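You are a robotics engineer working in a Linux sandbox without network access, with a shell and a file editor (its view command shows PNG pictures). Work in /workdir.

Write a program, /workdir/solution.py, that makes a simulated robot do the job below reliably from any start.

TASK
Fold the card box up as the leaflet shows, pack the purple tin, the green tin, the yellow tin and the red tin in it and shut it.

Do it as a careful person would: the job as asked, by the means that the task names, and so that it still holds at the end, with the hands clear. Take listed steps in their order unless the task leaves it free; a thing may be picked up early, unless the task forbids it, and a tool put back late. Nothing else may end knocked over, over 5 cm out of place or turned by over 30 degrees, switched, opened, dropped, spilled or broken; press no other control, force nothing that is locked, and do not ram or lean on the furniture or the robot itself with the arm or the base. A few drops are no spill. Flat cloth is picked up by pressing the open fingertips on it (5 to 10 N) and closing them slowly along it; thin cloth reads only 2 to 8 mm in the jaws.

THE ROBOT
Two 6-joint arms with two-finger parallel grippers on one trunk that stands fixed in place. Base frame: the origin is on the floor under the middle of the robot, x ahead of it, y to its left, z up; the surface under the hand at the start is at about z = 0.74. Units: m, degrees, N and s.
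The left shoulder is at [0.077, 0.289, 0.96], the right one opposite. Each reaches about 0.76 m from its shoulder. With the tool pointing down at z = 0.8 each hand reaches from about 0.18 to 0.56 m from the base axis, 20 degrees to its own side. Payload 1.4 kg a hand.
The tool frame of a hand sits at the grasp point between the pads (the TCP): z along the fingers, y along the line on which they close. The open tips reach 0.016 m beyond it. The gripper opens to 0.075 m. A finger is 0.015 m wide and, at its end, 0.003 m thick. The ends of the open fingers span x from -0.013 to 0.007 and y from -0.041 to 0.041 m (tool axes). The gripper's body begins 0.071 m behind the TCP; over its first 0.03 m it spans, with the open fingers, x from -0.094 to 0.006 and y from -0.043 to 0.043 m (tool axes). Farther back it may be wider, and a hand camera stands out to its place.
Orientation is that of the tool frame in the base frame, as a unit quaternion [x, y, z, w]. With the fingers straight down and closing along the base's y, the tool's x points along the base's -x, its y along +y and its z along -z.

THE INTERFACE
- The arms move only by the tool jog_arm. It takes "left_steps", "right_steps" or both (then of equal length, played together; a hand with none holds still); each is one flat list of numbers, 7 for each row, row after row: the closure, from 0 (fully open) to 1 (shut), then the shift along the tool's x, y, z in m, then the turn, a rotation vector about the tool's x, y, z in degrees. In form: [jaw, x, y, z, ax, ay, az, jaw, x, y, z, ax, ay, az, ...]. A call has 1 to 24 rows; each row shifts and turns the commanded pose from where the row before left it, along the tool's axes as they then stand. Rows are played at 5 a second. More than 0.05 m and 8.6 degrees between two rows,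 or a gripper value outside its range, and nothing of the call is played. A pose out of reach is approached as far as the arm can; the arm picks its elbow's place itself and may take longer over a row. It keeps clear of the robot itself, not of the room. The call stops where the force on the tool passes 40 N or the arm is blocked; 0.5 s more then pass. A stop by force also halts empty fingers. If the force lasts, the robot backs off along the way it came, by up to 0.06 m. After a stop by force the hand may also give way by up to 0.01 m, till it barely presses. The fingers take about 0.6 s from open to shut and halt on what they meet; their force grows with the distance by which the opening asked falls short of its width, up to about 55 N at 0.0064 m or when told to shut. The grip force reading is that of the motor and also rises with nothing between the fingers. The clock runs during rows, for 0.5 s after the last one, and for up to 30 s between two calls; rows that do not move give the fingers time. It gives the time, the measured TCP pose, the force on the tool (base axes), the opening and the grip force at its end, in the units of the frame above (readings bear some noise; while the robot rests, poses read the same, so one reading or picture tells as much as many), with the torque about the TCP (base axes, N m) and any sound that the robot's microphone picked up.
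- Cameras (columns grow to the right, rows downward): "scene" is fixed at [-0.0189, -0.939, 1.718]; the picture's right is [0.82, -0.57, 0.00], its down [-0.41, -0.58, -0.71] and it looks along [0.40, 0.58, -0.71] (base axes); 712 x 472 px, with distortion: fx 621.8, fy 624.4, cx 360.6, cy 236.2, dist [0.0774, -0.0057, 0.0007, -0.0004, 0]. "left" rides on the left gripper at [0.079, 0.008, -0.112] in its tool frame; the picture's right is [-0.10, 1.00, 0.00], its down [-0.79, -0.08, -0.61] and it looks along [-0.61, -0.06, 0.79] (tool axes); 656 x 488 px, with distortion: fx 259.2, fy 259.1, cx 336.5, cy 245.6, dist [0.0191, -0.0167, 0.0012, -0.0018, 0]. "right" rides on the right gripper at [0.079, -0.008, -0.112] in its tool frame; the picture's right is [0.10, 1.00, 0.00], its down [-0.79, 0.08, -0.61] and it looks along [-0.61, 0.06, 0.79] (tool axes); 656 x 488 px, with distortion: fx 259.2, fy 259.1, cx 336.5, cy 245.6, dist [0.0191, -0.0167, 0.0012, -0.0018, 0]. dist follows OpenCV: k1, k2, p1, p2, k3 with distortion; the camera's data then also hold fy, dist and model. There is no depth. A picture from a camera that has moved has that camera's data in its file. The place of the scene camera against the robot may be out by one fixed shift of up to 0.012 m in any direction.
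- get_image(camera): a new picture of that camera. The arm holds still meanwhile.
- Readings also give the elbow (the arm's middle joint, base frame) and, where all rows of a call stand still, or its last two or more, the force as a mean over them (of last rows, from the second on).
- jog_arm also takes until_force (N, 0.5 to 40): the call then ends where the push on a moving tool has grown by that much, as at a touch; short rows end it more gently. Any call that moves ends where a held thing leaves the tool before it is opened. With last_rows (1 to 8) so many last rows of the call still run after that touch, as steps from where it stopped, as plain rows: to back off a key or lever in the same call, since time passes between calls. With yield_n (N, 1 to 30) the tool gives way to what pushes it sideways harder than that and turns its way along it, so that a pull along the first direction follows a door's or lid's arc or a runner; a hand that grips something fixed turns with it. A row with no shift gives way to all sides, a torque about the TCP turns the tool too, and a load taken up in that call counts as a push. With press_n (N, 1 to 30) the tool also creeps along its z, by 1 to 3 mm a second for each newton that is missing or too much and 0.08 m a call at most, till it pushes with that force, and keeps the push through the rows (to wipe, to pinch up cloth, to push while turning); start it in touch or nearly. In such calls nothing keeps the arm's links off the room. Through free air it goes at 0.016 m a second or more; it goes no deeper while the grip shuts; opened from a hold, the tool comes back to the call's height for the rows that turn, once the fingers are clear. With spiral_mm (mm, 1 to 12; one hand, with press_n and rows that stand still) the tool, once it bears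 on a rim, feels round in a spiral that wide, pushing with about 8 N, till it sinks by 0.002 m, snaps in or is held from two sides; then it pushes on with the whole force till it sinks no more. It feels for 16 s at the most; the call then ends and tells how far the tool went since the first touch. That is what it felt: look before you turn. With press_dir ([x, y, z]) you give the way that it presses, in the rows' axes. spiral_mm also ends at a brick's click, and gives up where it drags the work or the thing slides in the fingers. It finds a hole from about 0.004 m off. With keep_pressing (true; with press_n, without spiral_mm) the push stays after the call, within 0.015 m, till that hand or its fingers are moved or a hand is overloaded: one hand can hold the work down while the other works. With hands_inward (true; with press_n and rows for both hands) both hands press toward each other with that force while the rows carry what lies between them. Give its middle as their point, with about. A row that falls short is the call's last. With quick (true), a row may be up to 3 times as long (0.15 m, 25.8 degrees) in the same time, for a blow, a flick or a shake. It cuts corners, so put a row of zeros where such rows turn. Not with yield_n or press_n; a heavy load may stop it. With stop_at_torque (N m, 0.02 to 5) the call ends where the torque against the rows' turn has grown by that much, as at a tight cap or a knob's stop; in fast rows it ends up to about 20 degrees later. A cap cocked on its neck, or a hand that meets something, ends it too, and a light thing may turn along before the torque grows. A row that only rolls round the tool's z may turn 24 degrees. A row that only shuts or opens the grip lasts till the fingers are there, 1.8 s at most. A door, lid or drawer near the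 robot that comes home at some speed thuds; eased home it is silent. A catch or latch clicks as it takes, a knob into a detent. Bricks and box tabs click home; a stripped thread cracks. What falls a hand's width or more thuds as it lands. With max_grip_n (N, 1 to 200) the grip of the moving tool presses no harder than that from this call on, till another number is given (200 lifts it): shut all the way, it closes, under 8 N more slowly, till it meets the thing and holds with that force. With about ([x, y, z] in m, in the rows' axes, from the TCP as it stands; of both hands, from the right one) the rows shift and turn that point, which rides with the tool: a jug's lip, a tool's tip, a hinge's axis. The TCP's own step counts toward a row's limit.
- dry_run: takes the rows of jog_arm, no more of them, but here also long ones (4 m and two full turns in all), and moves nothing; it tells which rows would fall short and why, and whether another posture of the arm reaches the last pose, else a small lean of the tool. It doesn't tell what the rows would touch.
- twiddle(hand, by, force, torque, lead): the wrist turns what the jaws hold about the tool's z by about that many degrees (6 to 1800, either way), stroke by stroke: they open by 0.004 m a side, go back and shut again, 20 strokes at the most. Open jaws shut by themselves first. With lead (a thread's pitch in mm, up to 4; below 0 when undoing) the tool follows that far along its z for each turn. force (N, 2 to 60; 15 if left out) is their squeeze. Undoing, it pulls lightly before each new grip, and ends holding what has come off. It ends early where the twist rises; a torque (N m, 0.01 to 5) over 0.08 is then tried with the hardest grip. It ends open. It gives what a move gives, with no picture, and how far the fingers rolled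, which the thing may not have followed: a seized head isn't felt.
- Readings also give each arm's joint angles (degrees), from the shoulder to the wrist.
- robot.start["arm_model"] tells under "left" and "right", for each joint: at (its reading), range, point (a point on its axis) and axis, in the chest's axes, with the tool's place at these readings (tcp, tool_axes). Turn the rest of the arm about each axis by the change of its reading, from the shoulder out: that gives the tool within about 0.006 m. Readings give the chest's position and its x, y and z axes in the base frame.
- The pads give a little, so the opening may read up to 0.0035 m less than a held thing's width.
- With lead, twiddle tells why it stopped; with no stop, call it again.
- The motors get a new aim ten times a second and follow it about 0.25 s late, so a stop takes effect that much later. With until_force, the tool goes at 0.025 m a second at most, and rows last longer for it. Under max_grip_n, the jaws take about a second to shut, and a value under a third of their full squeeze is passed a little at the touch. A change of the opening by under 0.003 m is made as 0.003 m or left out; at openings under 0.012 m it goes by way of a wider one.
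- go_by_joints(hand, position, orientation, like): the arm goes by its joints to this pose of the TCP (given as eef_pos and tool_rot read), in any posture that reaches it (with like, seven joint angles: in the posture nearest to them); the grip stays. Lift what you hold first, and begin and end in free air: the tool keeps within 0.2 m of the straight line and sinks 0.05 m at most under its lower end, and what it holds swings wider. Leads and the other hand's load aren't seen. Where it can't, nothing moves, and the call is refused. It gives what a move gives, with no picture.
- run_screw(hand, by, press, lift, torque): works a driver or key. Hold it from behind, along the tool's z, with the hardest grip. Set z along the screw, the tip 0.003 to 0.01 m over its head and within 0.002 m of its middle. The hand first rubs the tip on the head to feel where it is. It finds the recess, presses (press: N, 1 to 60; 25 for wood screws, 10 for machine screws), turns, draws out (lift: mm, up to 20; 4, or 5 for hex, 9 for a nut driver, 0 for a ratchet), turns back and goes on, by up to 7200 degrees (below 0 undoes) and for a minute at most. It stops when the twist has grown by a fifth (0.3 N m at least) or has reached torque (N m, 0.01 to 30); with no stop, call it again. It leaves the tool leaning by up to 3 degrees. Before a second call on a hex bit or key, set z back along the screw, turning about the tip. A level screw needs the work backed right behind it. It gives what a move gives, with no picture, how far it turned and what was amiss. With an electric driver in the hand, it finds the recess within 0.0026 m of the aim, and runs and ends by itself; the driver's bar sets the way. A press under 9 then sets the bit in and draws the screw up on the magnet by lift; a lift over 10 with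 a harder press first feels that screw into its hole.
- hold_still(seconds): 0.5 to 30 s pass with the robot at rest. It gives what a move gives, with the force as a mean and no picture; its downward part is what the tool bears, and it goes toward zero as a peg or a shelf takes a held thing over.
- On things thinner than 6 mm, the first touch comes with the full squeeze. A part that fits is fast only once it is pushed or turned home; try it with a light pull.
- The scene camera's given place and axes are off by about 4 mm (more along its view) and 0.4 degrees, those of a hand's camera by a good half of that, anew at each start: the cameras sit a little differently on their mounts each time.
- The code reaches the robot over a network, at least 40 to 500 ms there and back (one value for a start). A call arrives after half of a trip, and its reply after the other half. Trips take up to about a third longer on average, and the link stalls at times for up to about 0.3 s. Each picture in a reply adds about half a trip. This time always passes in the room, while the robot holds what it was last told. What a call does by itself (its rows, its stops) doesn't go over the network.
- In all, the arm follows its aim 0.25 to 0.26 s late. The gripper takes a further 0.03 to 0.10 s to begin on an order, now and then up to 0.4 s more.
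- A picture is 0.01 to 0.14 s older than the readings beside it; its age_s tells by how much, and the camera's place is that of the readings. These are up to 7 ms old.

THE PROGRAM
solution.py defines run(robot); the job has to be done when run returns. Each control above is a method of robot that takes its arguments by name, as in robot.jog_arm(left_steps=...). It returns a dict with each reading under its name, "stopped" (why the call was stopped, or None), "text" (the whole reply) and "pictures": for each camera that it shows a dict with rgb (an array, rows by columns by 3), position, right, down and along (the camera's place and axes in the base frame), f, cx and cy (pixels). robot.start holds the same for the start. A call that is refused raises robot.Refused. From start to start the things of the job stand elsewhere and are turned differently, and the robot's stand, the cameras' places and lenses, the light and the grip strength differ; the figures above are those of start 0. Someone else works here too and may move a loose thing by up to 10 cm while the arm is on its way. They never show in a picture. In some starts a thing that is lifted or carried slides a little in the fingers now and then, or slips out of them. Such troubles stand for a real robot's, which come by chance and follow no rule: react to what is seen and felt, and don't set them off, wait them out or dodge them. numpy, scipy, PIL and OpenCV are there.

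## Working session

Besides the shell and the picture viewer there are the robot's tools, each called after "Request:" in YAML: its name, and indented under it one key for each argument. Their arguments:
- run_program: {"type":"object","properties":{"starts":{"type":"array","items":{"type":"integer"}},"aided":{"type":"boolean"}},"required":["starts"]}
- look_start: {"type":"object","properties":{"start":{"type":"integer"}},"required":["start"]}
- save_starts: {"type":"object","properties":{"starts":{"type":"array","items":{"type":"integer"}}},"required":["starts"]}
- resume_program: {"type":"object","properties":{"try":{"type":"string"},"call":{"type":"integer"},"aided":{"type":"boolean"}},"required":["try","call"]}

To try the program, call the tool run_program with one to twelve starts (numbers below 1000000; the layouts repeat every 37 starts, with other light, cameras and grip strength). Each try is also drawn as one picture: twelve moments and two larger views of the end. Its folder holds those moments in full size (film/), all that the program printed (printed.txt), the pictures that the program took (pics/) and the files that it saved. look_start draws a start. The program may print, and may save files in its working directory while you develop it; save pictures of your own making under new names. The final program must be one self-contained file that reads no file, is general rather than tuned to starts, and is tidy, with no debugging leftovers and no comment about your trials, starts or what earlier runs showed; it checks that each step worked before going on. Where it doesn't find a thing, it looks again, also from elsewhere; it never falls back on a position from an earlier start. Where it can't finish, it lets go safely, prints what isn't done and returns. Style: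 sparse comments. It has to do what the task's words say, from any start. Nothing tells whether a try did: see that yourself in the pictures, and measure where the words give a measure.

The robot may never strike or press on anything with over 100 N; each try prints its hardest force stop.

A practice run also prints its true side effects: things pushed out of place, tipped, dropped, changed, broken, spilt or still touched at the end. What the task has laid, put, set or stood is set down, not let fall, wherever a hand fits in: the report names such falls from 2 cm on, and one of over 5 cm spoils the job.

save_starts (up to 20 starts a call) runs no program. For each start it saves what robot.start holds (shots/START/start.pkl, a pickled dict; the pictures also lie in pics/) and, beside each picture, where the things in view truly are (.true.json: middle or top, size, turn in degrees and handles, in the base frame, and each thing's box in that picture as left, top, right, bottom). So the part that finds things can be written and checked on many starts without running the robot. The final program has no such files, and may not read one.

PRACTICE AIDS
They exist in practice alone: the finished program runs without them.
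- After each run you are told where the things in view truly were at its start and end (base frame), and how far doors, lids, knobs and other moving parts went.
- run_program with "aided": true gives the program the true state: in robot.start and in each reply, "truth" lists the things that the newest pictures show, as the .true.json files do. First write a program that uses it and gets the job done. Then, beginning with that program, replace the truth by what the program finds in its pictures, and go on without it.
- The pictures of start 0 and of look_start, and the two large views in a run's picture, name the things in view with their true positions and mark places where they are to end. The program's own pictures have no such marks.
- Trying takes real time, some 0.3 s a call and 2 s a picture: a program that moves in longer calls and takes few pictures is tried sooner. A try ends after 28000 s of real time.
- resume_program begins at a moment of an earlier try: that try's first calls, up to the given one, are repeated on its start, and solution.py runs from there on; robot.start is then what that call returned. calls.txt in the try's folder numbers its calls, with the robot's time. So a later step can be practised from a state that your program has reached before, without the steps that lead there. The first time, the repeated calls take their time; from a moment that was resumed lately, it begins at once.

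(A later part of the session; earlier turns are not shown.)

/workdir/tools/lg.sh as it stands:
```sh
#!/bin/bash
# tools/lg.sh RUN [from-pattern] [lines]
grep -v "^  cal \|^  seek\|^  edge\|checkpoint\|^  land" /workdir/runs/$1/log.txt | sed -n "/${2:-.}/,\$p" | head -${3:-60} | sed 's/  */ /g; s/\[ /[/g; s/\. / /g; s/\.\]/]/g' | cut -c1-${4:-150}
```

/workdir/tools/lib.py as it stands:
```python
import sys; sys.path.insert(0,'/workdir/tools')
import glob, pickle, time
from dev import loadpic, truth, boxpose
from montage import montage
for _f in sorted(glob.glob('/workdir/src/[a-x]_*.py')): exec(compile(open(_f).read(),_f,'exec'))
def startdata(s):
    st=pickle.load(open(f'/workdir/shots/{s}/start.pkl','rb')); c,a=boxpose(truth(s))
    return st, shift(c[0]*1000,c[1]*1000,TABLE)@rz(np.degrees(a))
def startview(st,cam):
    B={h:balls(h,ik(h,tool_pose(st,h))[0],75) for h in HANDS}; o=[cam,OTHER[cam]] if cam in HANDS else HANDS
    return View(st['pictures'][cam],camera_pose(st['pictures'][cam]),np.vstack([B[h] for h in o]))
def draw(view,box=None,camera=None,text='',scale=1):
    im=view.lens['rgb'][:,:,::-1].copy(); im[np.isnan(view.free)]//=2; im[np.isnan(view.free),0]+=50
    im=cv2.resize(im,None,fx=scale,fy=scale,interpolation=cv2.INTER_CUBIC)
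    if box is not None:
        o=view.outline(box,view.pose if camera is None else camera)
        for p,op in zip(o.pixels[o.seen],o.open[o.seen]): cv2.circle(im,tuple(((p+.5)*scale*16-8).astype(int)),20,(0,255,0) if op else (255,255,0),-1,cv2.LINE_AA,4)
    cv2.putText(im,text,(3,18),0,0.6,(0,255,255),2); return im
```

Request:
run_program:
  starts: [2,5,8,31]
  aided: true

```text
start 2: the program crashed; ended at 8 s after 5 calls; force stops 0; side effects: none; picture: runs/079_start2/film.png
truly, at the start (base frame, m): card box middle [0.325, -0.047, 0.741], turned -169.0 degrees; purple tin middle [0.221, 0.21, 0.75], turned 66.0 degrees; card box inside top [0.325, -0.049, 0.743], turned -169.0 degrees; green tin middle [0.314, 0.243, 0.75], turned -107.0 degrees; yellow tin middle [0.408, 0.252, 0.75], turned -78.0 degrees; red tin middle [0.489, 0.261, 0.75], turned -91.0 degrees; card box front wall middle [0.304, 0.063, 0.741], turned to -0.0 degrees (shut 90.0, open 0.0); card box right side middle [0.215, -0.068, 0.741], turned to 0.0 degrees (shut 90.0, open 0.0); card box right front ear middle [0.194, 0.042, 0.741], turned to -0.0 degrees (shut 90.0, open 0.0); card box wall top middle [0.298, 0.091, 0.741], turned to -0.0 degrees (shut 90.0, open 0.0); card box inner wall middle [0.293, 0.119, 0.741], turned to -0.0 degrees (shut 90.0, open 0.0); card box left side middle [0.435, -0.026, 0.741], turned to 0.0 degrees (shut 90.0, open 0.0); card box back wall middle [0.346, -0.158, 0.741], turned to -0.0 degrees (shut 90.0, open 0.0); card box left front ear middle [0.414, 0.084, 0.741], turned to -0.0 degrees (shut 90.0, open 0.0); card box right back ear middle [0.236, -0.178, 0.741], turned to 0.0 degrees (shut 90.0, open 0.0);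 card box left back ear middle [0.456, -0.136, 0.741], turned to 0.0 degrees (shut 90.0, open 0.0)
truly, at the end (base frame, m): card box middle [0.325, -0.047, 0.741], turned -169.0 degrees; purple tin middle [0.221, 0.21, 0.75], turned 66.0 degrees; card box inside top [0.325, -0.049, 0.743], turned -169.0 degrees; green tin middle [0.314, 0.243, 0.75], turned -107.0 degrees; yellow tin middle [0.408, 0.252, 0.75], turned -78.0 degrees; red tin middle [0.489, 0.261, 0.75], turned -91.0 degrees; card box right back ear middle [0.236, -0.178, 0.741], turned to 0.0 degrees (shut 90.0, open 0.0); card box right lid wing middle [0.267, -0.285, 0.741], turned to 0.0 degrees (shut 90.0, open 0.0); card box back wall middle [0.346, -0.158, 0.741], turned to -0.0 degrees (shut 90.0, open 0.0); card box lid middle [0.366, -0.263, 0.741], turned to 0.0 degrees (shut 90.0, open 0.0); card box right side middle [0.215, -0.068, 0.741], turned to 0.0 degrees (shut 90.0, open 0.0); card box lid flap middle [0.385, -0.363, 0.741], turned to 0.0 degrees (shut 90.0, open 0.0); card box left back ear middle [0.456, -0.136, 0.741], turned to 0.0 degrees (shut 90.0, open 0.0); card box left lid wing middle [0.467, -0.247, 0.741], turned to 0.0 degrees (shut 90.0, open 0.0); card box right front ear middle [0.194, 0.042, 0.741], turned to -0.0 degrees (shut 90.0, open 0.0); card box left side middle [0.435, -0.026, 0.741], turned to 0.0 degrees (shut 90.0, open 0.0)
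truly, parts that move: card box front wall turns from 90 (shut) to 0 (open) degrees: -0 at the start, -0 to -0 on the way, -0 at the end; card box right side turns from 90 (shut) to 0 (open) degrees: 0 at the start, 0 to 0 on the way, 0 at the end; card box right front ear turns from 90 (shut) to 0 (open) degrees: -0 at the start, -0 to -0 on the way, -0 at the end; card box wall top turns from 90 (shut) to 0 (open) degrees: -0 at the start, -0 to -0 on the way, -0 at the end; card box inner wall turns from 90 (shut) to 0 (open) degrees: -0 at the start, -0 to -0 on the way, -0 at the end; card box left side turns from 90 (shut) to 0 (open) degrees: 0 at the start, 0 to 0 on the way, 0 at the end; card box back wall turns from 90 (shut) to 0 (open) degrees: -0 at the start, -0 to -0 on the way, -0 at the end; card box left front ear turns from 90 (shut) to 0 (open) degrees: -0 at the start, -0 to -0 on the way, -0 at the end
STOP right right hand out of reach, approached as far as the arm can: row 4 (row 4: the arm would meet the robot's body; short by 0.006 m and 5.0 degrees)
Traceback (most recent call last):
  File "solution.py", line 1864, in run
    g = begin(robot); carry_on(g)
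  File "solution.py", line 1831, in begin
    g.find_blank(); g.survey(); g.look_around()
                    ~~~~~~~~^^
  File "solution.py", line 935, in survey
    self.go(hand, arm.true(q))
    ~~~~~~~^^^^^^^^^^^^^^^^^^^
  File "solution.py", line 768, in go
    self.travel(hand, way, width)
    ~~~~~~~~~~~^^^^^^^^^^^^^^^^^^
  File "solution.py", line 779, in travel
    self.play(hand, [Step(T, width) for T in way + way[-1:] * 2])
    ~~~~~~~~~^^^^^^^^^^^^^^^^^^^^^^^^^^^^^^^^^^^^^^^^^^^^^^^^^^^^
  File "solution.py", line 705, in play
    raise Trouble(f'the {hand} arm was stopped')
<run_path>.Trouble: the right arm was stopped

start 5: the program crashed; ended at 47 s after 18 calls; force stops 0; side effects: none; picture: runs/079_start5/film.png
truly, at the start (base frame, m): card box middle [0.301, -0.16, 0.741], turned 175.0 degrees; purple tin middle [0.219, 0.16, 0.75], turned -59.0 degrees; card box inside top [0.301, -0.162, 0.743], turned 175.0 degrees; green tin middle [0.327, 0.156, 0.75], turned -98.0 degrees; yellow tin middle [0.424, 0.155, 0.75], turned -64.0 degrees; red tin middle [0.523, 0.073, 0.75], turned -94.0 degrees; card box front wall middle [0.311, -0.049, 0.741], turned to -0.0 degrees (shut 90.0, open 0.0); card box wall top middle [0.314, -0.02, 0.741], turned to -0.0 degrees (shut 90.0, open 0.0); card box left side middle [0.413, -0.17, 0.741], turned to 0.0 degrees (shut 90.0, open 0.0); card box right side middle [0.19, -0.15, 0.741], turned to -0.0 degrees (shut 90.0, open 0.0); card box left front ear middle [0.423, -0.058, 0.741], turned to -0.0 degrees (shut 90.0, open 0.0); card box back wall middle [0.291, -0.272, 0.741], turned to -0.0 degrees (shut 90.0, open 0.0); card box inner wall middle [0.316, 0.009, 0.741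], turned to -0.0 degrees (shut 90.0, open 0.0); card box right front ear middle [0.2, -0.038, 0.741], turned to -0.0 degrees (shut 90.0, open 0.0); card box left back ear middle [0.403, -0.282, 0.741], turned to 0.0 degrees (shut 90.0, open 0.0); card box right back ear middle [0.18, -0.262, 0.741], turned to 0.0 degrees (shut 90.0, open 0.0)
truly, at the end (base frame, m): card box middle [0.301, -0.16, 0.741], turned 175.0 degrees; purple tin middle [0.219, 0.16, 0.75], turned -59.0 degrees; card box inside top [0.301, -0.162, 0.743], turned 175.0 degrees; green tin middle [0.327, 0.156, 0.75], turned -98.0 degrees; yellow tin middle [0.424, 0.155, 0.75], turned -64.0 degrees; red tin middle [0.523, 0.073, 0.75], turned -94.0 degrees; card box back wall middle [0.291, -0.272, 0.741], turned to -0.0 degrees (shut 90.0, open 0.0); card box right side middle [0.19, -0.15, 0.741], turned to -0.0 degrees (shut 90.0, open 0.0); card box right lid wing middle [0.18, -0.373, 0.741], turned to 0.0 degrees (shut 90.0, open 0.0); card box lid middle [0.282, -0.379, 0.741], turned to 0.0 degrees (shut 90.0, open 0.0); card box left back ear middle [0.403, -0.282, 0.741], turned to 0.0 degrees (shut 90.0, open 0.0); card box left side middle [0.413, -0.17, 0.741], turned to 0.0 degrees (shut 90.0, open 0.0); card box left lid wing middle [0.383, -0.391, 0.741], turned to 0.0 degrees (shut 90.0, open 0.0); card box right front ear middle [0.2, -0.038, 0.741], turned to -0.0 degrees (shut 90.0, open 0.0); card box inner wall middle [0.316, 0.009, 0.741], turned to -0.0 degrees (shut 90.0, open 0.0); card box front wall middle [0.311, -0.049, 0.741], turned to -0.0 degrees (shut 90.0, open 0.0)
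truly, parts that move: card box front wall turns from 90 (shut) to 0 (open) degrees: -0 at the start, -0 to -0 on the way, -0 at the end; card box wall top turns from 90 (shut) to 0 (open) degrees: -0 at the start, -0 to -0 on the way, -0 at the end; card box left side turns from 90 (shut) to 0 (open) degrees: 0 at the start, 0 to 0 on the way, 0 at the end; card box right side turns from 90 (shut) to 0 (open) degrees: -0 at the start, -0 to -0 on the way, -0 at the end; card box left front ear turns from 90 (shut) to 0 (open) degrees: -0 at the start, -0 to -0 on the way, -0 at the end; card box back wall turns from 90 (shut) to 0 (open) degrees: -0 at the start, -0 to -0 on the way, -0 at the end; card box inner wall turns from 90 (shut) to 0 (open) degrees: -0 at the start, -0 to -0 on the way, -0 at the end; card box right front ear turns from 90 (shut) to 0 (open) degrees: -0 at the start, -0 to -0 on the way, -0 at the end
STOP right right hand out of reach, approached as far as the arm can: row 2 (row 2: the arm would meet the robot's body; short by 0.015 m and 5.0 degrees)
Traceback (most recent call last):
  File "solution.py", line 1864, in run
    g = begin(robot); carry_on(g)
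  File "solution.py", line 1831, in begin
    g.find_blank(); g.survey(); g.look_around()
                    ~~~~~~~~^^
  File "solution.py", line 935, in survey
    self.go(hand, arm.true(q))
    ~~~~~~~^^^^^^^^^^^^^^^^^^^
  File "solution.py", line 768, in go
    self.travel(hand, way, width)
    ~~~~~~~~~~~^^^^^^^^^^^^^^^^^^
  File "solution.py", line 779, in travel
    self.play(hand, [Step(T, width) for T in way + way[-1:] * 2])
    ~~~~~~~~~^^^^^^^^^^^^^^^^^^^^^^^^^^^^^^^^^^^^^^^^^^^^^^^^^^^^
  File "solution.py", line 705, in play
    raise Trouble(f'the {hand} arm was stopped')
<run_path>.Trouble: the right arm was stopped

start 8: the program ran to its end; ended at 791 s after 360 calls; force stops 1, the hardest at 40 N; side effects: none; picture: runs/079_start8/film.png
truly, at the start (base frame, m): card box middle [0.342, -0.068, 0.741], turned 157.0 degrees; purple tin middle [0.214, 0.196, 0.75], turned 146.0 degrees; card box inside top [0.341, -0.07, 0.743], turned 157.0 degrees; green tin middle [0.308, 0.2, 0.75], turned -167.0 degrees; yellow tin middle [0.426, 0.208, 0.75], turned 88.0 degrees; red tin middle [0.499, 0.209, 0.75], turned -90.0 degrees; card box right side middle [0.239, -0.024, 0.741], turned to 0.0 degrees (shut 90.0, open 0.0); card box right back ear middle [0.195, -0.126, 0.741], turned to 0.0 degrees (shut 90.0, open 0.0); card box back wall middle [0.298, -0.171, 0.741], turned to -0.0 degrees (shut 90.0, open 0.0); card box right front ear middle [0.284, 0.079, 0.741], turned to -0.0 degrees (shut 90.0, open 0.0); card box inner wall middle [0.409, 0.087, 0.741], turned to -0.0 degrees (shut 90.0, open 0.0); card box front wall middle [0.387, 0.035, 0.741], turned to -0.0 degrees (shut 90.0, open 0.0); card box wall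 top middle [0.398, 0.061, 0.741], turned to -0.0 degrees (shut 90.0, open 0.0); card box left side middle [0.445, -0.113, 0.741], turned to 0.0 degrees (shut 90.0, open 0.0); card box left back ear middle [0.401, -0.215, 0.741], turned to 0.0 degrees (shut 90.0, open 0.0); card box right lid wing middle [0.16, -0.232, 0.741], turned to 0.0 degrees (shut 90.0, open 0.0)
truly, at the end (base frame, m): card box middle [0.329, -0.108, 0.742], turned 155.0 degrees; purple tin middle [0.214, 0.196, 0.75], turned 146.0 degrees; card box inside top [0.328, -0.109, 0.743], turned 155.0 degrees; green tin middle [0.308, 0.2, 0.75], turned -167.0 degrees; yellow tin middle [0.426, 0.208, 0.75], turned 88.0 degrees; red tin middle [0.499, 0.209, 0.75], turned -90.0 degrees; card box inner wall middle [0.381, 0.002, 0.813], turned to 33.9 degrees (shut 90.0, open 0.0); card box wall top middle [0.38, 0.0, 0.785], turned to 1.4 degrees (shut 90.0, open 0.0); card box front wall middle [0.373, -0.016, 0.762], turned to 53.2 degrees (shut 90.0, open 0.0); card box right front ear middle [0.308, -0.001, 0.773], turned to 81.3 degrees (shut 90.0, open 0.0); card box left front ear middle [0.424, -0.058, 0.773], turned to 83.9 degrees (shut 90.0, open 0.0); card box right side middle [0.245, -0.068, 0.766], turned to 75.6 degrees (shut 90.0, open 0.0); card box left side middle [0.413, -0.148, 0.766], turned to 75.7 degrees (shut 90.0, open 0.0); box leaflet middle [0.623, -0.102, 0.873], turned -95.0 degrees; card box right back ear middle [0.197, -0.169, 0.766], turned to -0.8 degrees (shut 90.0, open 0.0); card box back wall middle [0.281, -0.209, 0.741], turned to -0.0 degrees (shut 90.0, open 0.0)
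truly, parts that move: card box right side turns from 90 (shut) to 0 (open) degrees: 0 at the start, 0 to 139.6 on the way, 75.6 at the end; card box right back ear turns from 90 (shut) to 0 (open) degrees: 0 at the start, -10.3 to 0 on the way, -0.8 at the end; card box back wall turns from 90 (shut) to 0 (open) degrees: -0 at the start, -0.3 to 1 on the way, -0 at the end; card box right front ear turns from 90 (shut) to 0 (open) degrees: -0 at the start, -10.3 to 150.9 on the way, 81.3 at the end; card box inner wall turns from 90 (shut) to 0 (open) degrees: -0 at the start, -0 to 65.5 on the way, 33.9 at the end; card box front wall turns from 90 (shut) to 0 (open) degrees: -0 at the start, -0.1 to 94.5 on the way, 53.2 at the end; card box wall top turns from 90 (shut) to 0 (open) degrees: -0 at the start, -3.1 to 14.8 on the way, 1.4 at the end; card box left side turns from 90 (shut) to 0 (open) degrees: 0 at the start, 0 to 138 on the way, 75.7 at the end
fold the near front ear: the box has been moved
STOP left stopped in row 3 (right hand): the force on the tool passed its limit at 40 N (the readings are from after the stop); the commanded pose is now the me
fold the front wall: the left arm was stopped
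fold the front wall: the left hand is held up
fold the front wall: found no way for the left hand to press the tabs home
fold the front wall: found no way for the left hand to press the tabs home
NOT DONE fold the front wall it did not work out
STOP right right hand out of reach, approached as far as the arm can: row 1 (row 1: joint 4 at its end (1 is at the shoulder); short by 0.006 m and 1.0 degrees)

start 31: the program ran to its end; ended at 721 s after 360 calls; force stops 1, the hardest at 52 N; side effects: none; picture: runs/079_start31/film.png
truly, at the start (base frame, m): card box middle [0.394, -0.138, 0.741], turned 168.0 degrees; purple tin middle [0.28, 0.181, 0.75], turned 63.0 degrees; card box inside top [0.394, -0.14, 0.743], turned 168.0 degrees; green tin middle [0.373, 0.153, 0.75], turned -109.0 degrees; yellow tin middle [0.284, 0.063, 0.75], turned 9.0 degrees; red tin middle [0.506, 0.162, 0.75], turned -29.0 degrees; card box right side middle [0.285, -0.115, 0.741], turned to 0.0 degrees (shut 90.0, open 0.0); card box right back ear middle [0.261, -0.224, 0.741], turned to 0.0 degrees (shut 90.0, open 0.0); card box right front ear middle [0.309, -0.005, 0.741], turned to -0.0 degrees (shut 90.0, open 0.0); card box back wall middle [0.371, -0.248, 0.741], turned to -0.0 degrees (shut 90.0, open 0.0); card box front wall middle [0.418, -0.028, 0.741], turned to -0.0 degrees (shut 90.0, open 0.0); card box wall top middle [0.424, 0.0, 0.741], turned to -0.0 degrees (shut 90.0, open 0.0); card box inner wall middle [0.43, 0.028, 0.741], turned to -0.0 degrees (shut 90.0, open 0.0); card box left side middle [0.504, -0.162, 0.741], turned to 0.0 degrees (shut 90.0, open 0.0); card box right lid wing middle [0.248, -0.335, 0.741],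 turned to 0.0 degrees (shut 90.0, open 0.0); card box left back ear middle [0.48, -0.271, 0.741], turned to 0.0 degrees (shut 90.0, open 0.0)
truly, at the end (base frame, m): card box middle [0.365, -0.144, 0.742], turned 161.0 degrees; purple tin middle [0.28, 0.181, 0.75], turned 63.0 degrees; card box inside top [0.365, -0.146, 0.743], turned 161.0 degrees; green tin middle [0.373, 0.153, 0.75], turned -109.0 degrees; yellow tin middle [0.284, 0.063, 0.75], turned 9.0 degrees; red tin middle [0.506, 0.162, 0.75], turned -29.0 degrees; card box inner wall middle [0.404, -0.029, 0.814], turned to 28.0 degrees (shut 90.0, open 0.0); card box right front ear middle [0.329, -0.038, 0.775], turned to 78.6 degrees (shut 90.0, open 0.0); card box wall top middle [0.403, -0.033, 0.786], turned to 3.5 degrees (shut 90.0, open 0.0); card box front wall middle [0.398, -0.048, 0.763], turned to 55.0 degrees (shut 90.0, open 0.0); card box right side middle [0.275, -0.114, 0.766], turned to 69.6 degrees (shut 90.0, open 0.0); card box left front ear middle [0.457, -0.083, 0.775], turned to 81.2 degrees (shut 90.0, open 0.0); card box left side middle [0.455, -0.174, 0.766], turned to 70.8 degrees (shut 90.0, open 0.0); card box lid middle [0.295, -0.352, 0.741], turned to -0.0 degrees (shut 90.0, open 0.0); card box right back ear middle [0.239, -0.219, 0.765], turned to -0.6 degrees (shut 90.0, open 0.0); card box right lid wing middle [0.198, -0.322, 0.742], turned to 0.1 degrees (shut 90.0, open 0.0)
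truly, parts that move: card box right side turns from 90 (shut) to 0 (open) degrees: 0 at the start, 0 to 138.2 on the way, 69.6 at the end; card box right back ear turns from 90 (shut) to 0 (open) degrees: 0 at the start, -7.4 to 0 on the way, -0.6 at the end; card box right front ear turns from 90 (shut) to 0 (open) degrees: -0 at the start, -7.4 to 148.4 on the way, 78.6 at the end; card box back wall turns from 90 (shut) to 0 (open) degrees: -0 at the start, -0.6 to 1.3 on the way, -0 at the end; card box front wall turns from 90 (shut) to 0 (open) degrees: -0 at the start, -0.1 to 97.8 on the way, 55 at the end; card box wall top turns from 90 (shut) to 0 (open) degrees: -0 at the start, -0 to 15.4 on the way, 3.5 at the end; card box inner wall turns from 90 (shut) to 0 (open) degrees: -0 at the start, -0 to 56.3 on the way, 28 at the end; card box left side turns from 90 (shut) to 0 (open) degrees: 0 at the start, 0 to 138.8 on the way, 70.8 at the end
STOP left stopped in row 4 (left hand): the force on the tool passed its limit at 52 N (the readings are from after the stop); the commanded pose is now the mea
fold the front wall: the left arm was stopped
fold the front wall: the left hand is held up
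fold the front wall: the box does not look as it did
fold the front wall: the left hand is held up
NOT DONE fold the front wall it did not work out
```

```bash
cd /workdir; cat tmp/plan.txt
```

```text
 0 478 -191  -8 lf211 | ->400,-188,-5 ->400,-212,5 ->400,-68,-5 ->440,-80,5 ->400,-68,-5 ->400,28,-5 YT:0.3 RT!
 1 372  -68 -10 lf160 | ->340,16,-15 ->390,-68,-5 ->400,28,-5 ->400,64,0
 2 325  -47  11 lf216 | ->400,4,-5 ->380,-44,-10 ->380,28,0 PT:0.3 ->400,64,0
 3 369 -141   4 lf170 | ->320,-116,0 ->400,-116,-5 ->400,-152,-10 ->390,-8,-5 YT:0.3
 4 363   25  -3 lf220 | pNS:1.2c20.0 ->390,16,-5 ->370,-20,-5 ->400,28,-5 RT:0.2 ->400,64,0
 5 301 -160  -5 lf230 | ->370,-92,-5 ->370,-128,-10 ->380,16,-5 PT:0.1 RT:0.1
 6 404 -185 -19 lf181 | ->390,-200,-10 ->400,-212,0 ->400,-92,-10 YT:0.2 ->400,28,-5
 7 437    1  -1 lf193 | ->380,-32,0 ->420,28,0 RT:0.3 ->400,64,0
 8 342  -68 -23 lf187 | ->390,28,-5 ->370,-20,-10 PT:0.1 ->400,28,-5
 9 436 -162  -1 lf143 | ->400,-116,-5 ->400,-8,-5 YT:0.2
10 465 -159  18 lf233 | ->410,-92,-10 ->400,-104,5 ->440,4,5 ->400,16,-5
11 396 -121  11 lf177 | ->370,-44,-10 ->410,-80,-5 RT:0.3 ->400,28,-5
12 255  -97  -8 lf233 | ->340,-56,-5 ->360,-104,-10 ->350,28,-5 ->350,-20,-15 PT:0.1 ->380,28,-5
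13 387 -195  -7 lf207 | ->390,-56,5
14 420  -63  -4 lf223 | ->390,-92,-10 ->420,28,0
15 500  -54  -1 lf140 | ->450,-44,-10 ->430,-32,-20 ->460,-80,-5 ->410,-80,-20 ->400,-8,5 RT:0.2
```

```bash
cd /workdir; tools/lg.sh 079_start8 . 100 150
```

```text
gauge [-6.4 -4.1 0 0 0 -0.7] {'purple': [-2.0, 2.0], 'green': [-2.0, 0.0], 'yellow': [-2.0, 4.0], 'red': [-4.0, 0.0]}
box [334 -69] -24 top [[164.0, -473.0], [524.0, 270.0]]
== fold the far side
 plan start the far side 1.31 cost 0.05 right
 v -25 facing 1 cant 0 most 32
 look #42 right 43/43 fix [0.7 0.2 0.4] d(-1 -0 -0.2) 
 u -17.3 [65 65 65 64 64 63 62 61] d(1 -1 -0.7) fs=43
 inspect #61 right 119/126 44/44 fix [1.7 1.2 0.9] d(-0 -2 -0.5) fs=17/17
== fold the far side
 plan fold the far side 1.10 cost 0.70 work 1.28 hold 1.50 gap 1.10
 v [-50] facing [1] lean [-15] cant [20] wide [1]
 look #63 right 83/87 fix [1.3 0.4 0.5] d(-1 -2 -0.6) 
 hold left [-30 -9 7] tilt 12 [1 -0 -27]
 lag right 8 [-7 -2 -1] [-7 -0 -2]
 over d(-1 -2 -0.7) fs=138 fbe=-7 ffe=-7
 inspect #87 left 145/161 53/61 fix [-3.5 -3.3 1 ] d(2 1 -0.3) fs=76/76
== fold the near side
 plan start the near side 1.16 cost 0.25 right
 v -25 facing -1 cant 12 most 32
 look #90 right 43/46 fix [1.5 -0.8 1.7] d(1 2 -0.2) 
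 u -17.5 [72 64 64 64 63 61 60 57 54] d(-0 2 -0.2) ns=41
 inspect #109 right 105/143 22/37 fix [0.7 -0.6 1.1] d(-1 1 -0.5) ns=15/17
 inspect #112 left 123/164 39/43 fix [-1.9 -0.1 0.5] d(2 3 -0.3) ns=15/17
== fold the near side
 arrange -inf -> -0.08 ('far side', array([370., -32]), -15)
 plan slide the box 0.87 cost 0.58 right
 look #115 right 90/97 fix [3.3 1.9 0.9] d(1 1 -0.7) 
 inspect #122 right 138/147 fix [-1 2.6 2.3] d(3 -1 -0.1) 
 plan fold the near side 0.89 cost 0.96 work 1.01 hold 1.04 gap 0.89
 v [30] facing [-1] lean [-8] cant [-20] wide [1]
 look #124 right 71/79 fix [0.9 -0 2.5] d(2 -1 -0.2) 
 hold left [29 58 9] tilt 0 [-1 0 -26]
 lag right 6 [10 2 -1] [8 2 -4]
 over d(3 -2 0.8) ns=140 nbe=-10 nfe=-10
 inspect #146 right 127/144 37/46 fix [2.4 -0 0.5] d(1 -3 0.4) ns=74/76 nfe=4/-1
== fold the near front ear
 plan fold the near front ear 1.47 cost 0.07 work 1.47 hold 1.50 gap 3.08
 tilt [42] swing [0] cant [0]
 look #148 left 102/120 fix [0.8 20.2 2.7] d(11 -19 2.1) nfe=4/-1
fold the near front ear: the box has been moved
 inspect #154 left 171/209 11/18 fix [-2 -24.7 -0.6] d(1 3 0.0) nfe=2/-1 fs=71/74
 inspect #157 right 142/160 13/18 fix [2.2 -20.4 1 ] d(0 -1 0.0) nfe=1/-1 fs=70/74
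== fold the near front ear
 plan fold the near front ear 1.47 cost 0.07 work 1.47 hold 1.50 gap 2.81
 tilt [42] swing [0] cant [0]
 look #160 left 78/100 fix [-3.7 0.1 2.6] d(4 -0 0.0) fs=71/74
 hold right [34 -108 5] tilt 0 [0 1 -21]
 over d(4 -0 -0.1) ns=82 nfe=151 fs=74
 inspect #185 left 140/159 19/23 fix [0.4 -1.5 1.8] d(4 2 0.4) nfe=82/81 fs=69/74
== fold the far front ear
 plan fold the far front ear 1.43 cost 0.80 work 1.43 hold 1.50 gap 2.04
 tilt [42] swing [24] cant [-10]
 look #187 left 73/101 fix [8.2 -0.9 1 ] d(0 -0 1.2) fs=69/72
 hold right [27 -113 4] tilt 0 [0 1 -21]
 over d(0 -0 1.2) fs=86 ffe=157
 inspect #212 left 129/158 18/23 fix [-1.7 0.3 1.6] d(1 1 0.2) fs=74/75 ffe=85/84
== fold the front wall
 plan start the top 0.95 cost 0.45 left
 v -15 facing -1 cant -25 most 37
 look #214 left 58/80 fix [2.4 4.4 1.3] d(0 -3 0.2) 
 u -11.3 [68 64 63 63 62 61 61 60 58] d(0 -0 0.2) inner=40 top=10 fs=79 ffe=111
 inspect #231 left 166/213 39/46 fix [-1.8 1.4 2.2] d(1 1 -0.2) front=5/-0 top=1/1 inner=3/15 fs=72/76
== fold the front wall
 plan start the top 1.11 cost 0.45 left
 v -15 facing -1 cant -25 most 37
 look #233 left 61/77 fix [2.7 2.3 0.4] d(-0 -1 0.1) front=5/-0 inner=4/15
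 u -9.4 [64 63 60 60 57 54 50 47 45] d(12 -11 5.2) inner=58 front=-0 fs=90 ffe=111
 inspect #253 left 175/248 38/46 fix [-5.1 -18.6 0.4] d(1 2 0.3) front=-3/-0 top=7/-0 inner=17/25 fs=72/76
== fold the front wall
 arrange -0.28 -> 0.07 ('near side', array([370., -92]), -5)
 plan slide the box 1.50 cost 0.00 left
 look #255 left 80/103 fix [0.7 2.3 -1.2] d(1 0 -0.0) top=7/-0 inner=17/25 fs=73/76 ffe=89/84
 inspect #262 left 144/151 fix [2.8 2.6 0.6] d(-2 -3 -0.4) top=6/-0
 plan press the tabs home 0.99 cost 0.62 work 1.14 hold 1.21 gap 0.99
 plan fold the front wall 0.97 cost 0.24 work 0.97 hold 1.22 gap 1.33
 v [15] facing [-1] cant [0] [-45]
 look #264 left 149/204 fix [-3.5 -2.2 3.5] d(2 -1 -0.4) top=6/-0 inner=15/25
 hold right [-18 -62 3] tilt 0 [0 2 -27]
 lag left 22 [1 4 -12] [1 -6 -14]
 lag left 24 [-1 -7 10] [1 -1 -2]
 lag left 26 [-0 -6 7] [2 -3 -1]
 lag left 36 [-8 -2 -6] [-5 -3 -8]
STOP left stopped in row 3 (right hand): the force on the tool passed its limit at 40 N (the readings are from after the stop); the commanded pose is 
fold the front wall: the left arm was stopped
 astray right True [2.8 -2.7 2.4 -1.5 3.9 3 ]
 astray right False [0.2 -0.1 -0.1 -0.3 0.1 0.9]
 astray left True [-0.5 -1.7 1.1 -1.4 -2.6 -0.6]
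 astray left False [-0.2 -0.3 -0.2 0.3 -0.9 -0.7]
 inspect left no fit
 inspect left no fit
 inspect #310 left 197/271 53/68 fix [33.8 5.6 -0.2] d(-2 2 0.4) front=34/35 top=9/-1 inner=19/23 ffe=82/84
== fold the front wall
 plan press the tabs home 1.02 cost 0.40 work 1.07 hold 1.21 gap 1.02
 plan fold the front wall 1.06 cost 0.24 work 1.06 hold 1.10 gap 1.15
 v [15] facing [-1] cant [0] [-45]
 look #312 left 135/193 fix [-3.3 3.2 2.8] d(1 1 -0.0) top=11/-1
 hold right [-20 -65 3] tilt 0 [0 2 -24]
 lag left 4 [-0 7 -3] [1 -0 -1]
 lag left 14 [1 -5 7] [-3 -1 1]
 lag left 26 [1 4 -12] [-1 -4 -13]
```

```bash
cd /workdir; tools/lg.sh 079_start31 . 62 150
```

```text
 route right lack 1.73 [0.7 -0.83]
gauge [2.4 12 0 0 0 1.9] {'purple': [-1.0, 0.0], 'green': [2.0, 3.0], 'yellow': [1.0, 2.0], 'red': [3.0, 1.0]}
box [399 -127] -10 top [[213.0, -457.0], [602.0, 231.0]]
== fold the far side
 plan start the far side 1.50 cost 0.00 right
 v 0 facing 1 cant 0 most 32
 look #45 right 47/48 fix [2.7 0.5 1.8] d(-3 -0 0.0) 
 u -16.4 [64 64 63 63 62 61 60 59] d(-2 -0 -0.1) fs=44
 inspect #65 right 92/125 43/44 fix [2.6 1.8 1.1] d(-1 -2 0.7) fs=18/18
== fold the far side
 plan fold the far side 1.13 cost 0.39 work 1.21 hold 1.50 gap 1.13
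 v [-30] facing [-1] lean [-15] cant [10] wide [1]
 look #67 right 64/65 fix [0.4 2.1 2 ] d(-3 -2 0.1) 
 astray left False [0.1 1.1 -2.5 1.4 -0.4 0.3]
 astray left False [0.1 0.2 -0.1 0.6 -0.4 0.1]
 hold left [-30 -10 3] tilt 12 [4 -1 -24]
 lag right 2 [5 2 5] [-7 -0 2]
 lag right 8 [-8 -2 -1] [-8 1 -2]
 over d(-3 -2 0.2) fs=139 fbe=-9 ffe=-9
 inspect #96 left 141/204 59/77 fix [-4.9 -2.4 0 ] d(2 1 0.5) fs=90/76
== fold the near side
 plan start the near side 1.50 cost 0.00 right
 v 0 facing -1 cant 0 most 32
 look #99 right 41/55 fix [1.4 0.1 1.1] d(1 1 0.3) fs=90/76
 u -20.1 [66 65 65 64 64 63 62 60] d(-1 1 0.4) ns=45 fs=76
 inspect #118 right 93/114 44/44 fix [-2.9 3.4 0.1] d(-0 -1 0.0) ns=18/18 fs=90/76
== fold the near side
 plan fold the near side 1.03 cost 0.93 work 1.50 hold 1.22 gap 1.03
 v [50] facing [-1] lean [-15] cant [-10] wide [1]
 look #120 right 46/71 fix [-0.9 1.8 0.2] d(0 -2 -0.2) fs=90/76
 hold left [-23 50 3] tilt 45 [0 -1 -25]
 lag right 0 [-9 -4 -1] [4 1 4]
 lag right 10 [6 3 1] [7 -0 1]
 over d(4 -3 0.7) ns=138 nbe=-7 nfe=-7 fs=76
 inspect #146 right 123/158 42/45 fix [2.9 -2 -0.8] d(0 -2 0.0) ns=72/76 nfe=4/-1 fs=88/76 fbe=-4/-0
== fold the near front ear
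 plan fold the near front ear 1.29 cost 0.07 work 1.29 hold 1.50 gap 3.00
 tilt [42] swing [0] cant [0]
 look #148 left 78/115 fix [-2 2 0.7] d(3 -2 0.8) nfe=4/-1 fs=88/76 fbe=-6/-0
 hold right [-26 -113 4] tilt 0 [-2 -1 -23]
 over d(3 -2 0.8) ns=80 nfe=148 fbe=-0
 inspect #173 left 171/230 19/23 fix [1.1 -5.4 0.7] d(1 2 0.3) nfe=78/79 fbe=-6/-0
== fold the far front ear
 plan fold the far front ear 1.20 cost 0.27 work 1.20 hold 1.50 gap 2.90
 tilt [42] swing [12] cant [0]
 look #176 left 111/159 fix [-0.7 -2.8 0.5] d(2 3 1.0) fs=84/76
 hold right [3 -112 3] tilt 0 [-2 1 -20]
 over d(2 3 1.0) fbe=-0 ffe=152
 inspect #202 left 84/118 19/23 fix [1.5 2.8 1.1] d(1 -1 -0.0) fs=86/76 ffe=92/81
== fold the front wall
 plan start the top 0.87 cost 0.23 right
 v 15 facing -1 cant -12 most 37
 look #205 right 65/85 fix [1.9 0.3 3.4] d(-0 -1 -0.2) fs=85/76 ffe=92/81 fbe=-5/-0
 u -10.5 [69 62 29] d(0 1 -0.1) fs=76 fbe=-0 ffe=81
 inspect #221 left 118/176 30/31 fix [1.2 3.5 0.5] d(-1 -3 -0.1) front=-1/-0 top=2/1 inner=2/-0 fs=87/76 ffe=90/81
== fold the front wall
 plan start the top 0.85 cost 0.23 right
 v 15 facing -1 cant -12 most 37
 look #224 right 61/82 fix [0.7 -3.2 2.7] d(-2 -1 -0.1) fs=87/76 ffe=90/81 fbe=-5/-0
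 u -11.3 [69 63 63 26] d(-1 1 -0.2) fs=76 fbe=-0 ffe=81
 inspect #240 left 125/179 32/32 fix [-0.8 4.5 0.6] d(0 -4 -0.1) front=-1/-0 top=2/1 inner=3/0 fs=87/76 ffe=89/81
== fold the front wall
```

```bash
cd /workdir; tools/lg.sh 079_start31 . 100 150 | tail -n +63; echo; tools/lg.sh 074_start14 "start the top" 30 130
```

```text
 plan start the top 0.87 cost 0.23 left
 v 15 facing -1 cant -12 most 37
 look #242 left 83/106 fix [-0.7 -5.1 0.7] d(1 1 0.1) fs=86/76 ffe=88/81
STOP left stopped in row 4 (left hand): the force on the tool passed its limit at 52 N (the readings are from after the stop); the commanded pose is n
fold the front wall: the left arm was stopped
 astray left True [1.2 3.1 -8.5 8.7 3.5 8.3]
 astray left False [-0.1 0.2 -0.3 1.1 0.3 0.4]
 inspect #267 left 118/159 42/46 fix [4.4 0.1 0.9] d(-1 -7 -0.0) front=-0/0 top=5/0 inner=11/15 nfe=77/68 fs=88/76 ffe=87/81
== fold the front wall
 plan press the tabs home 1.04 cost 0.66 work 1.09 hold 1.50 gap 1.04
 plan fold the front wall 1.06 cost 0.24 work 1.06 hold 1.07 gap 1.06
 v [15] facing [-1] cant [0] [-45]
 look #269 left 149/210 fix [-0.3 -1 0.8] d(-1 -6 -0.2) top=5/0 inner=11/15 nfe=75/68 fs=87/76 ffe=87/81
 astray right True [0.2 0.2 -0.2 -0.2 0.2 0 ]
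 astray right False [0.1 0.1 -0.1 -0.3 0.1 -0.1]
 hold right [-20 -66 4] tilt 0 [1 -1 -27]
 lag left 26 [1 4 -9] [3 -1 -9]
 lag left 28 [1 11 -18] [2 -1 -16]
fold the front wall: the left hand is held up
 inspect #307 left 55/78 24/28 fix [-6.8 -14.3 0.5] d(2 3 0.4) front=51/53 top=9/4 inner=23/27 nfe=75/79 fs=87/73 ffe=88/81 fbe=-4/-0
== fold the front wall
 arrange -10.71 -> -10.97 None
 plan press the tabs home 0.07 cost 0.79 work 0.07 hold 1.50 gap 0.21
 plan fold the front wall 0.79 cost 0.32 work 0.79 hold 1.12 gap 0.92
 v [35] facing [-1] cant [0] [-45]
 astray left False [-0.1 0.4 -0.5 2.7 5.2 4.1]
 astray left False [-0.2 0.3 -0.3 2.5 4.9 3.9]
 look #311 left 31/152 fix [-6.1 -5 -1.6] d(-31 10 -6.9) t20 front=52/39 top=8/1 inner=23/18 ns=75/62 fs=89/73 ffe=88/81 fbe=-4/-1
fold the front wall: the box does not look as it did
 inspect left no fit
 inspect left no fit
 inspect #322 left 107/152 36/37 fix [-2.5 27.4 1.9] d(1 -11 1.3) front=51/45 top=4/2 inner=8/21 ns=73/62 nfe=74/78 fs=79/73~ ffe=88/81
== fold the front wall
 plan press the tabs home 0.78 cost 0.58 work 0.90 hold 1.14 gap 0.78
 plan fold the front wall 1.07 cost 0.23 work 1.50 hold 1.07 gap 1.72
 v [35] facing [-1] cant [0] [-22]
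 look #324 left 122/183 fix [-9.9 1.5 1.5] d(4 -12 -0.7) front=50/45 top=5/2 inner=9/21 ns=67/62 nfe=74/78 fs=77/73 ffe=88/81
 hold right [-21 -65 3] tilt 0 [-2 -1 -25]

 plan start the top 0.44 cost 0.29 right
 v 47 facing -1 cant -12 most 37
 look #203 right 91/110 fix [1.2 0.2 1.9] d(-3 1 0.1) ffe=88/80 fbe=-0/-7
 u -10.6 [69 66 66 66 65 65 64 63 62] d(-6 -1 -1.0) ns=84 nfe=128 inner=37 top=11 fbe=-7 ffe=80
 inspect #223 right 158/189 28/29 fix [-3.6 1.9 0.8] d(-1 0 0.4) front=-1/-0 top=5/1 inner=11/14 ffe=86/80 fbe=-0/-7
== fold the front wall
 arrange -0.51 -> -0.14 ('near side', array([400., -80]), 5)
 plan slide the box 1.50 cost 0.00 left
 look #226 left 81/115 fix [1 0.6 -0.6] d(-1 -0 0.4) top=5/1 ffe=88/80
 inspect #233 left 161/196 fix [1.3 -1 -0.4] d(-2 0 0.5) top=5/1 inner=10/14 ffe=90/80
 plan press the tabs home 1.01 cost 0.95 work 1.44 hold 1.16 gap 1.01
 plan fold the front wall 1.08 cost 0.48 work 1.08 hold 1.41 gap 1.40
 v [35] facing [-1] cant [-12] [-34]
 look #235 left 196/244 fix [-2.6 0.7 0.2] d(-0 -1 0.2) inner=9/14 ffe=89/80
 hold right [-20 -66 2] tilt 0 [-2 1 -24]
 lag left 4 [6 -7 1] [5 -22 -18]
 lag left 6 [-2 -11 6] [-2 -14 -4]
 lag left 8 [-10 10 -7] [2 -5 1]
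 lag left 10 [-10 8 -3] [-1 -2 4]
 lag left 16 [6 -2 6] [2 -3 -2]
 lag left 26 [2 6 -7] [3 0 -9]
 lag left 28 [2 11 -11] [3 0 -12]
 lag left 30 [4 10 -12] [3 0 -23]
 lag left 32 [5 8 -10] [2 0 -26]
 lag left 34 [4 6 -9] [4 0 -26]
 lag left 36 [4 3 -10] [6 0 -28]
STOP left stopped in row 3 (left hand): the held thing left the tool; the commanded pose is now the measured one
 lag left 38 [-4 -7 1] [0 2 0]
 rolled w 9.5 d(-1 6 0.1) ns=88 nfe=90 inner=121 front=90 top=57 fs=88 fbe=-7
 astray right True [0 0.9 0.6 -2.3 1.2 0.7]
```

```bash
cd /workdir; OMP_NUM_THREADS=1 python3 tools/see.py 079_start31 96 202; cp tmp/m.png tmp/m1.png; OMP_NUM_THREADS=1 python3 tools/see.py 079_start8 148 231; python3 -c "
import cv2,numpy as np
cv2.imwrite('tmp/m.png',np.vstack([cv2.imread('tmp/m1.png'),cv2.imread('tmp/m.png')]))"
```

```text
(no output)
```

View /workdir/tmp/m.png

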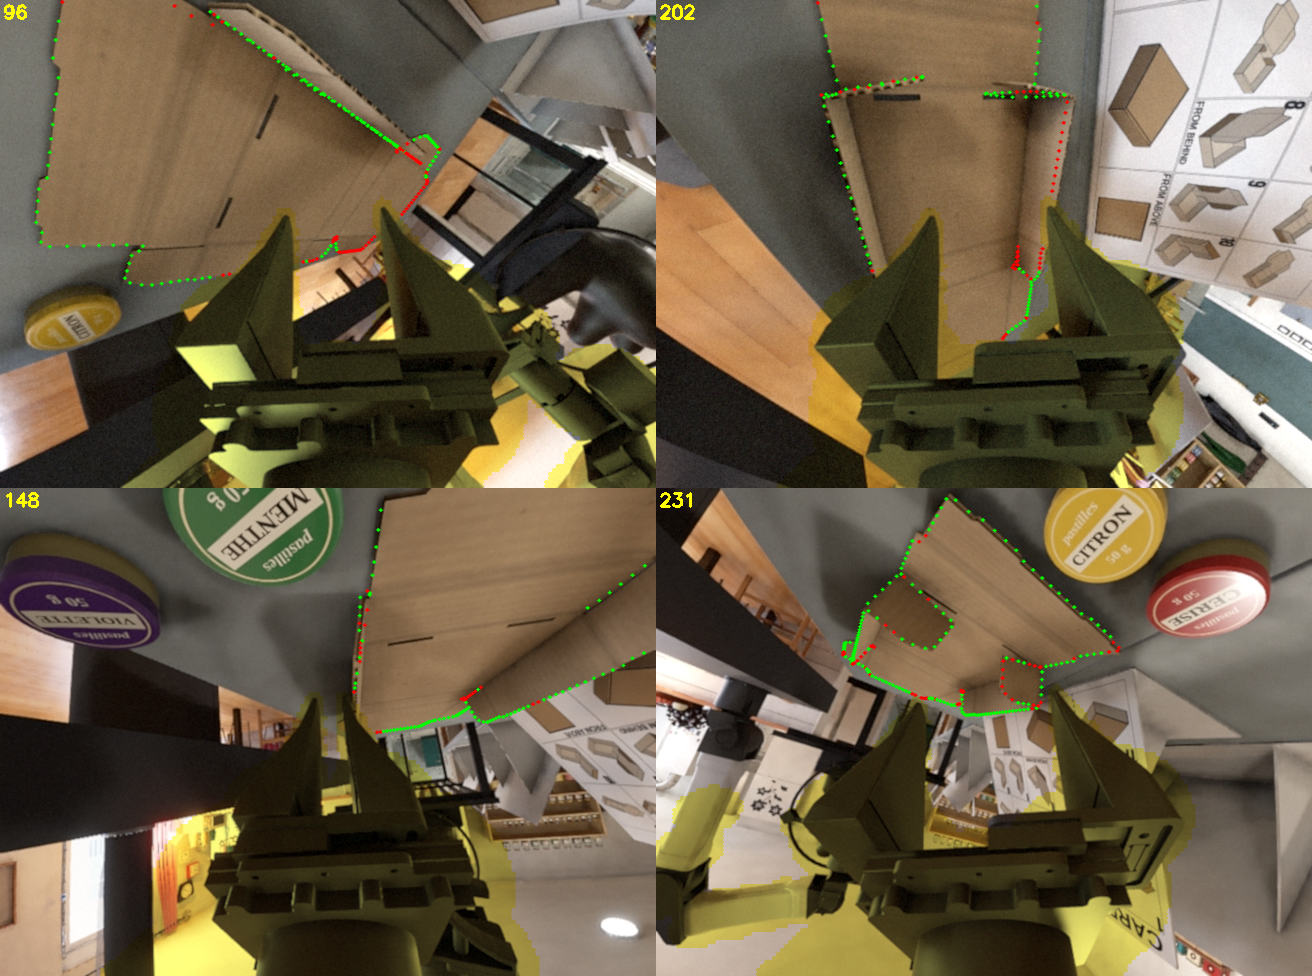

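```bash
cd /workdir; for r in 071_start14 071_start31; do grep -h "over \|inspect\|^==\|lag" runs/$r/log.txt | sed 's/  */ /g; s/\[ /[/g; s/\. / /g; s/\.\]/]/g; s/fix \[[^]]*\]//' | cut -c1-120 | head -30; echo; done; tail -n +17 tmp/plan.txt
```

```text
== fold the far side
 inspect #65 right 95/100 42/44  d(-3 0 -0.2) fs=23/21
== fold the far side
 lag right 0 [6 1 7] [-9 -1 0]
 lag right 2 [6 2 6] [-5 1 3]
 lag right 4 [1 2 7] [-7 1 3]
 lag right 14 [-4 -2 -8] [-3 6 -12]
 lag right 16 [-3 -1 -7] [-3 6 -12]
 over d(-4 0 0.2) fs=144 fbe=-20 ffe=-20
 inspect #93 left 92/118 25/33  d(-1 -2 0.2) fs=79/81 ffe=0/-7 fbe=0/-7
== fold the near side
 inspect #116 right 152/164 41/43  d(1 2 0.1) ns=18/19 fs=77/81 ffe=0/-7 fbe=0/-7
== fold the near side
 lag right 0 [-7 -4 0] [5 1 3]
 lag right 2 [-6 -5 1] [3 -1 5]
 lag right 8 [8 3 1] [8 -0 -3]
 lag right 10 [6 5 3] [8 1 -2]
 lag right 14 [4 5 -2] [6 1 -22]
 lag right 16 [3 5 -6] [9 2 -29]
 lag right 18 [3 5 -6] [11 4 -26]
 over d(3 2 3.7) ns=139 nbe=-9 nfe=-9 fs=81 fbe=-7 ffe=-7
 inspect #145 right 150/162 71/76  d(-2 0 0.3) ns=78/78 fs=77/81 ffe=0/-7 fbe=0/-7
== fold the near front ear
 over d(-1 -2 0.1) ns=82 nfe=148 fs=81 fbe=-7
 inspect #171 left 95/116 19/23  d(-1 0 0.3) nfe=81/80 fbe=0/-7
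== fold the far front ear
 over d(-2 -2 0.8) fbe=-7 ffe=149
 inspect #200 left 153/178 19/23  d(-1 0 0.4) ffe=88/80
== fold the front wall
 inspect #220 left 166/218 29/32  d(1 1 0.7) front=-0/-0 top=2/0 inner=1/0 ffe=86/80

== fold the far side
 inspect #65 right 94/127 44/44  d(-2 -2 0.7) fs=18/18
== fold the far side
 inspect left no fit
 inspect #87 left 82/107 43/43  d(-4 -0 0.8) fs=20/18
== fold the far side
 lag right 0 [40 -5 5] [-1 -0 2]
 inspect #109 left 98/146 31/33  d(-1 1 0.6) fs=9/9
== fold the far side
 lag right 0 [3 -12 5] [-9 -1 1]
 lag right 2 [3 -12 4] [-10 -3 2]
 lag right 4 [1 -8 2] [-9 -2 1]
 lag right 6 [8 -1 5] [-8 -2 0]
 lag right 16 [-4 2 -5] [-5 7 -18]
 over d(-1 -0 -0.3) fs=148 fbe=-32 ffe=-32
 inspect #137 left 147/209 46/69  d(2 0 0.3) fs=90/82 ffe=0/-14 fbe=0/-14
== fold the near side
 inspect #153 right 102/137 38/39  d(4 2 -0.0) ns=2/-0 fs=86/82 ffe=0/-14 fbe=0/-14
== fold the near side
 inspect #168 right 104/136 38/37  d(1 2 0.4) ns=3/0 ffe=0/-14 fbe=0/-14
== fold the near side
 inspect #188 right 98/135 32/32  d(-0 1 0.1) ns=16/16 ffe=0/-14 fbe=0/-14
== fold the near side
 lag right 0 [-6 -8 -2] [2 -1 3]
 lag right 4 [7 -4 2] [4 -2 3]
 lag right 6 [10 0 1] [6 -0 -2]
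 lag right 16 [-4 0 -4] [8 -0 -20]
 over d(6 1 2.7) ns=150 nbe=-41 nfe=-41 fbe=-14 ffe=-14
 inspect #217 right 114/182 19/44  d(2 2 -0.1) ns=71/82 nfe=0/-19 nbe=0/-19 ffe=0/-14 fbe=0/-14
 inspect #219 right 125/174 28/44  d(2 0 -0.2) ns=83/82 nfe=0/-19 nbe=0/-19 ffe=0/-14 fbe=0/-14
```

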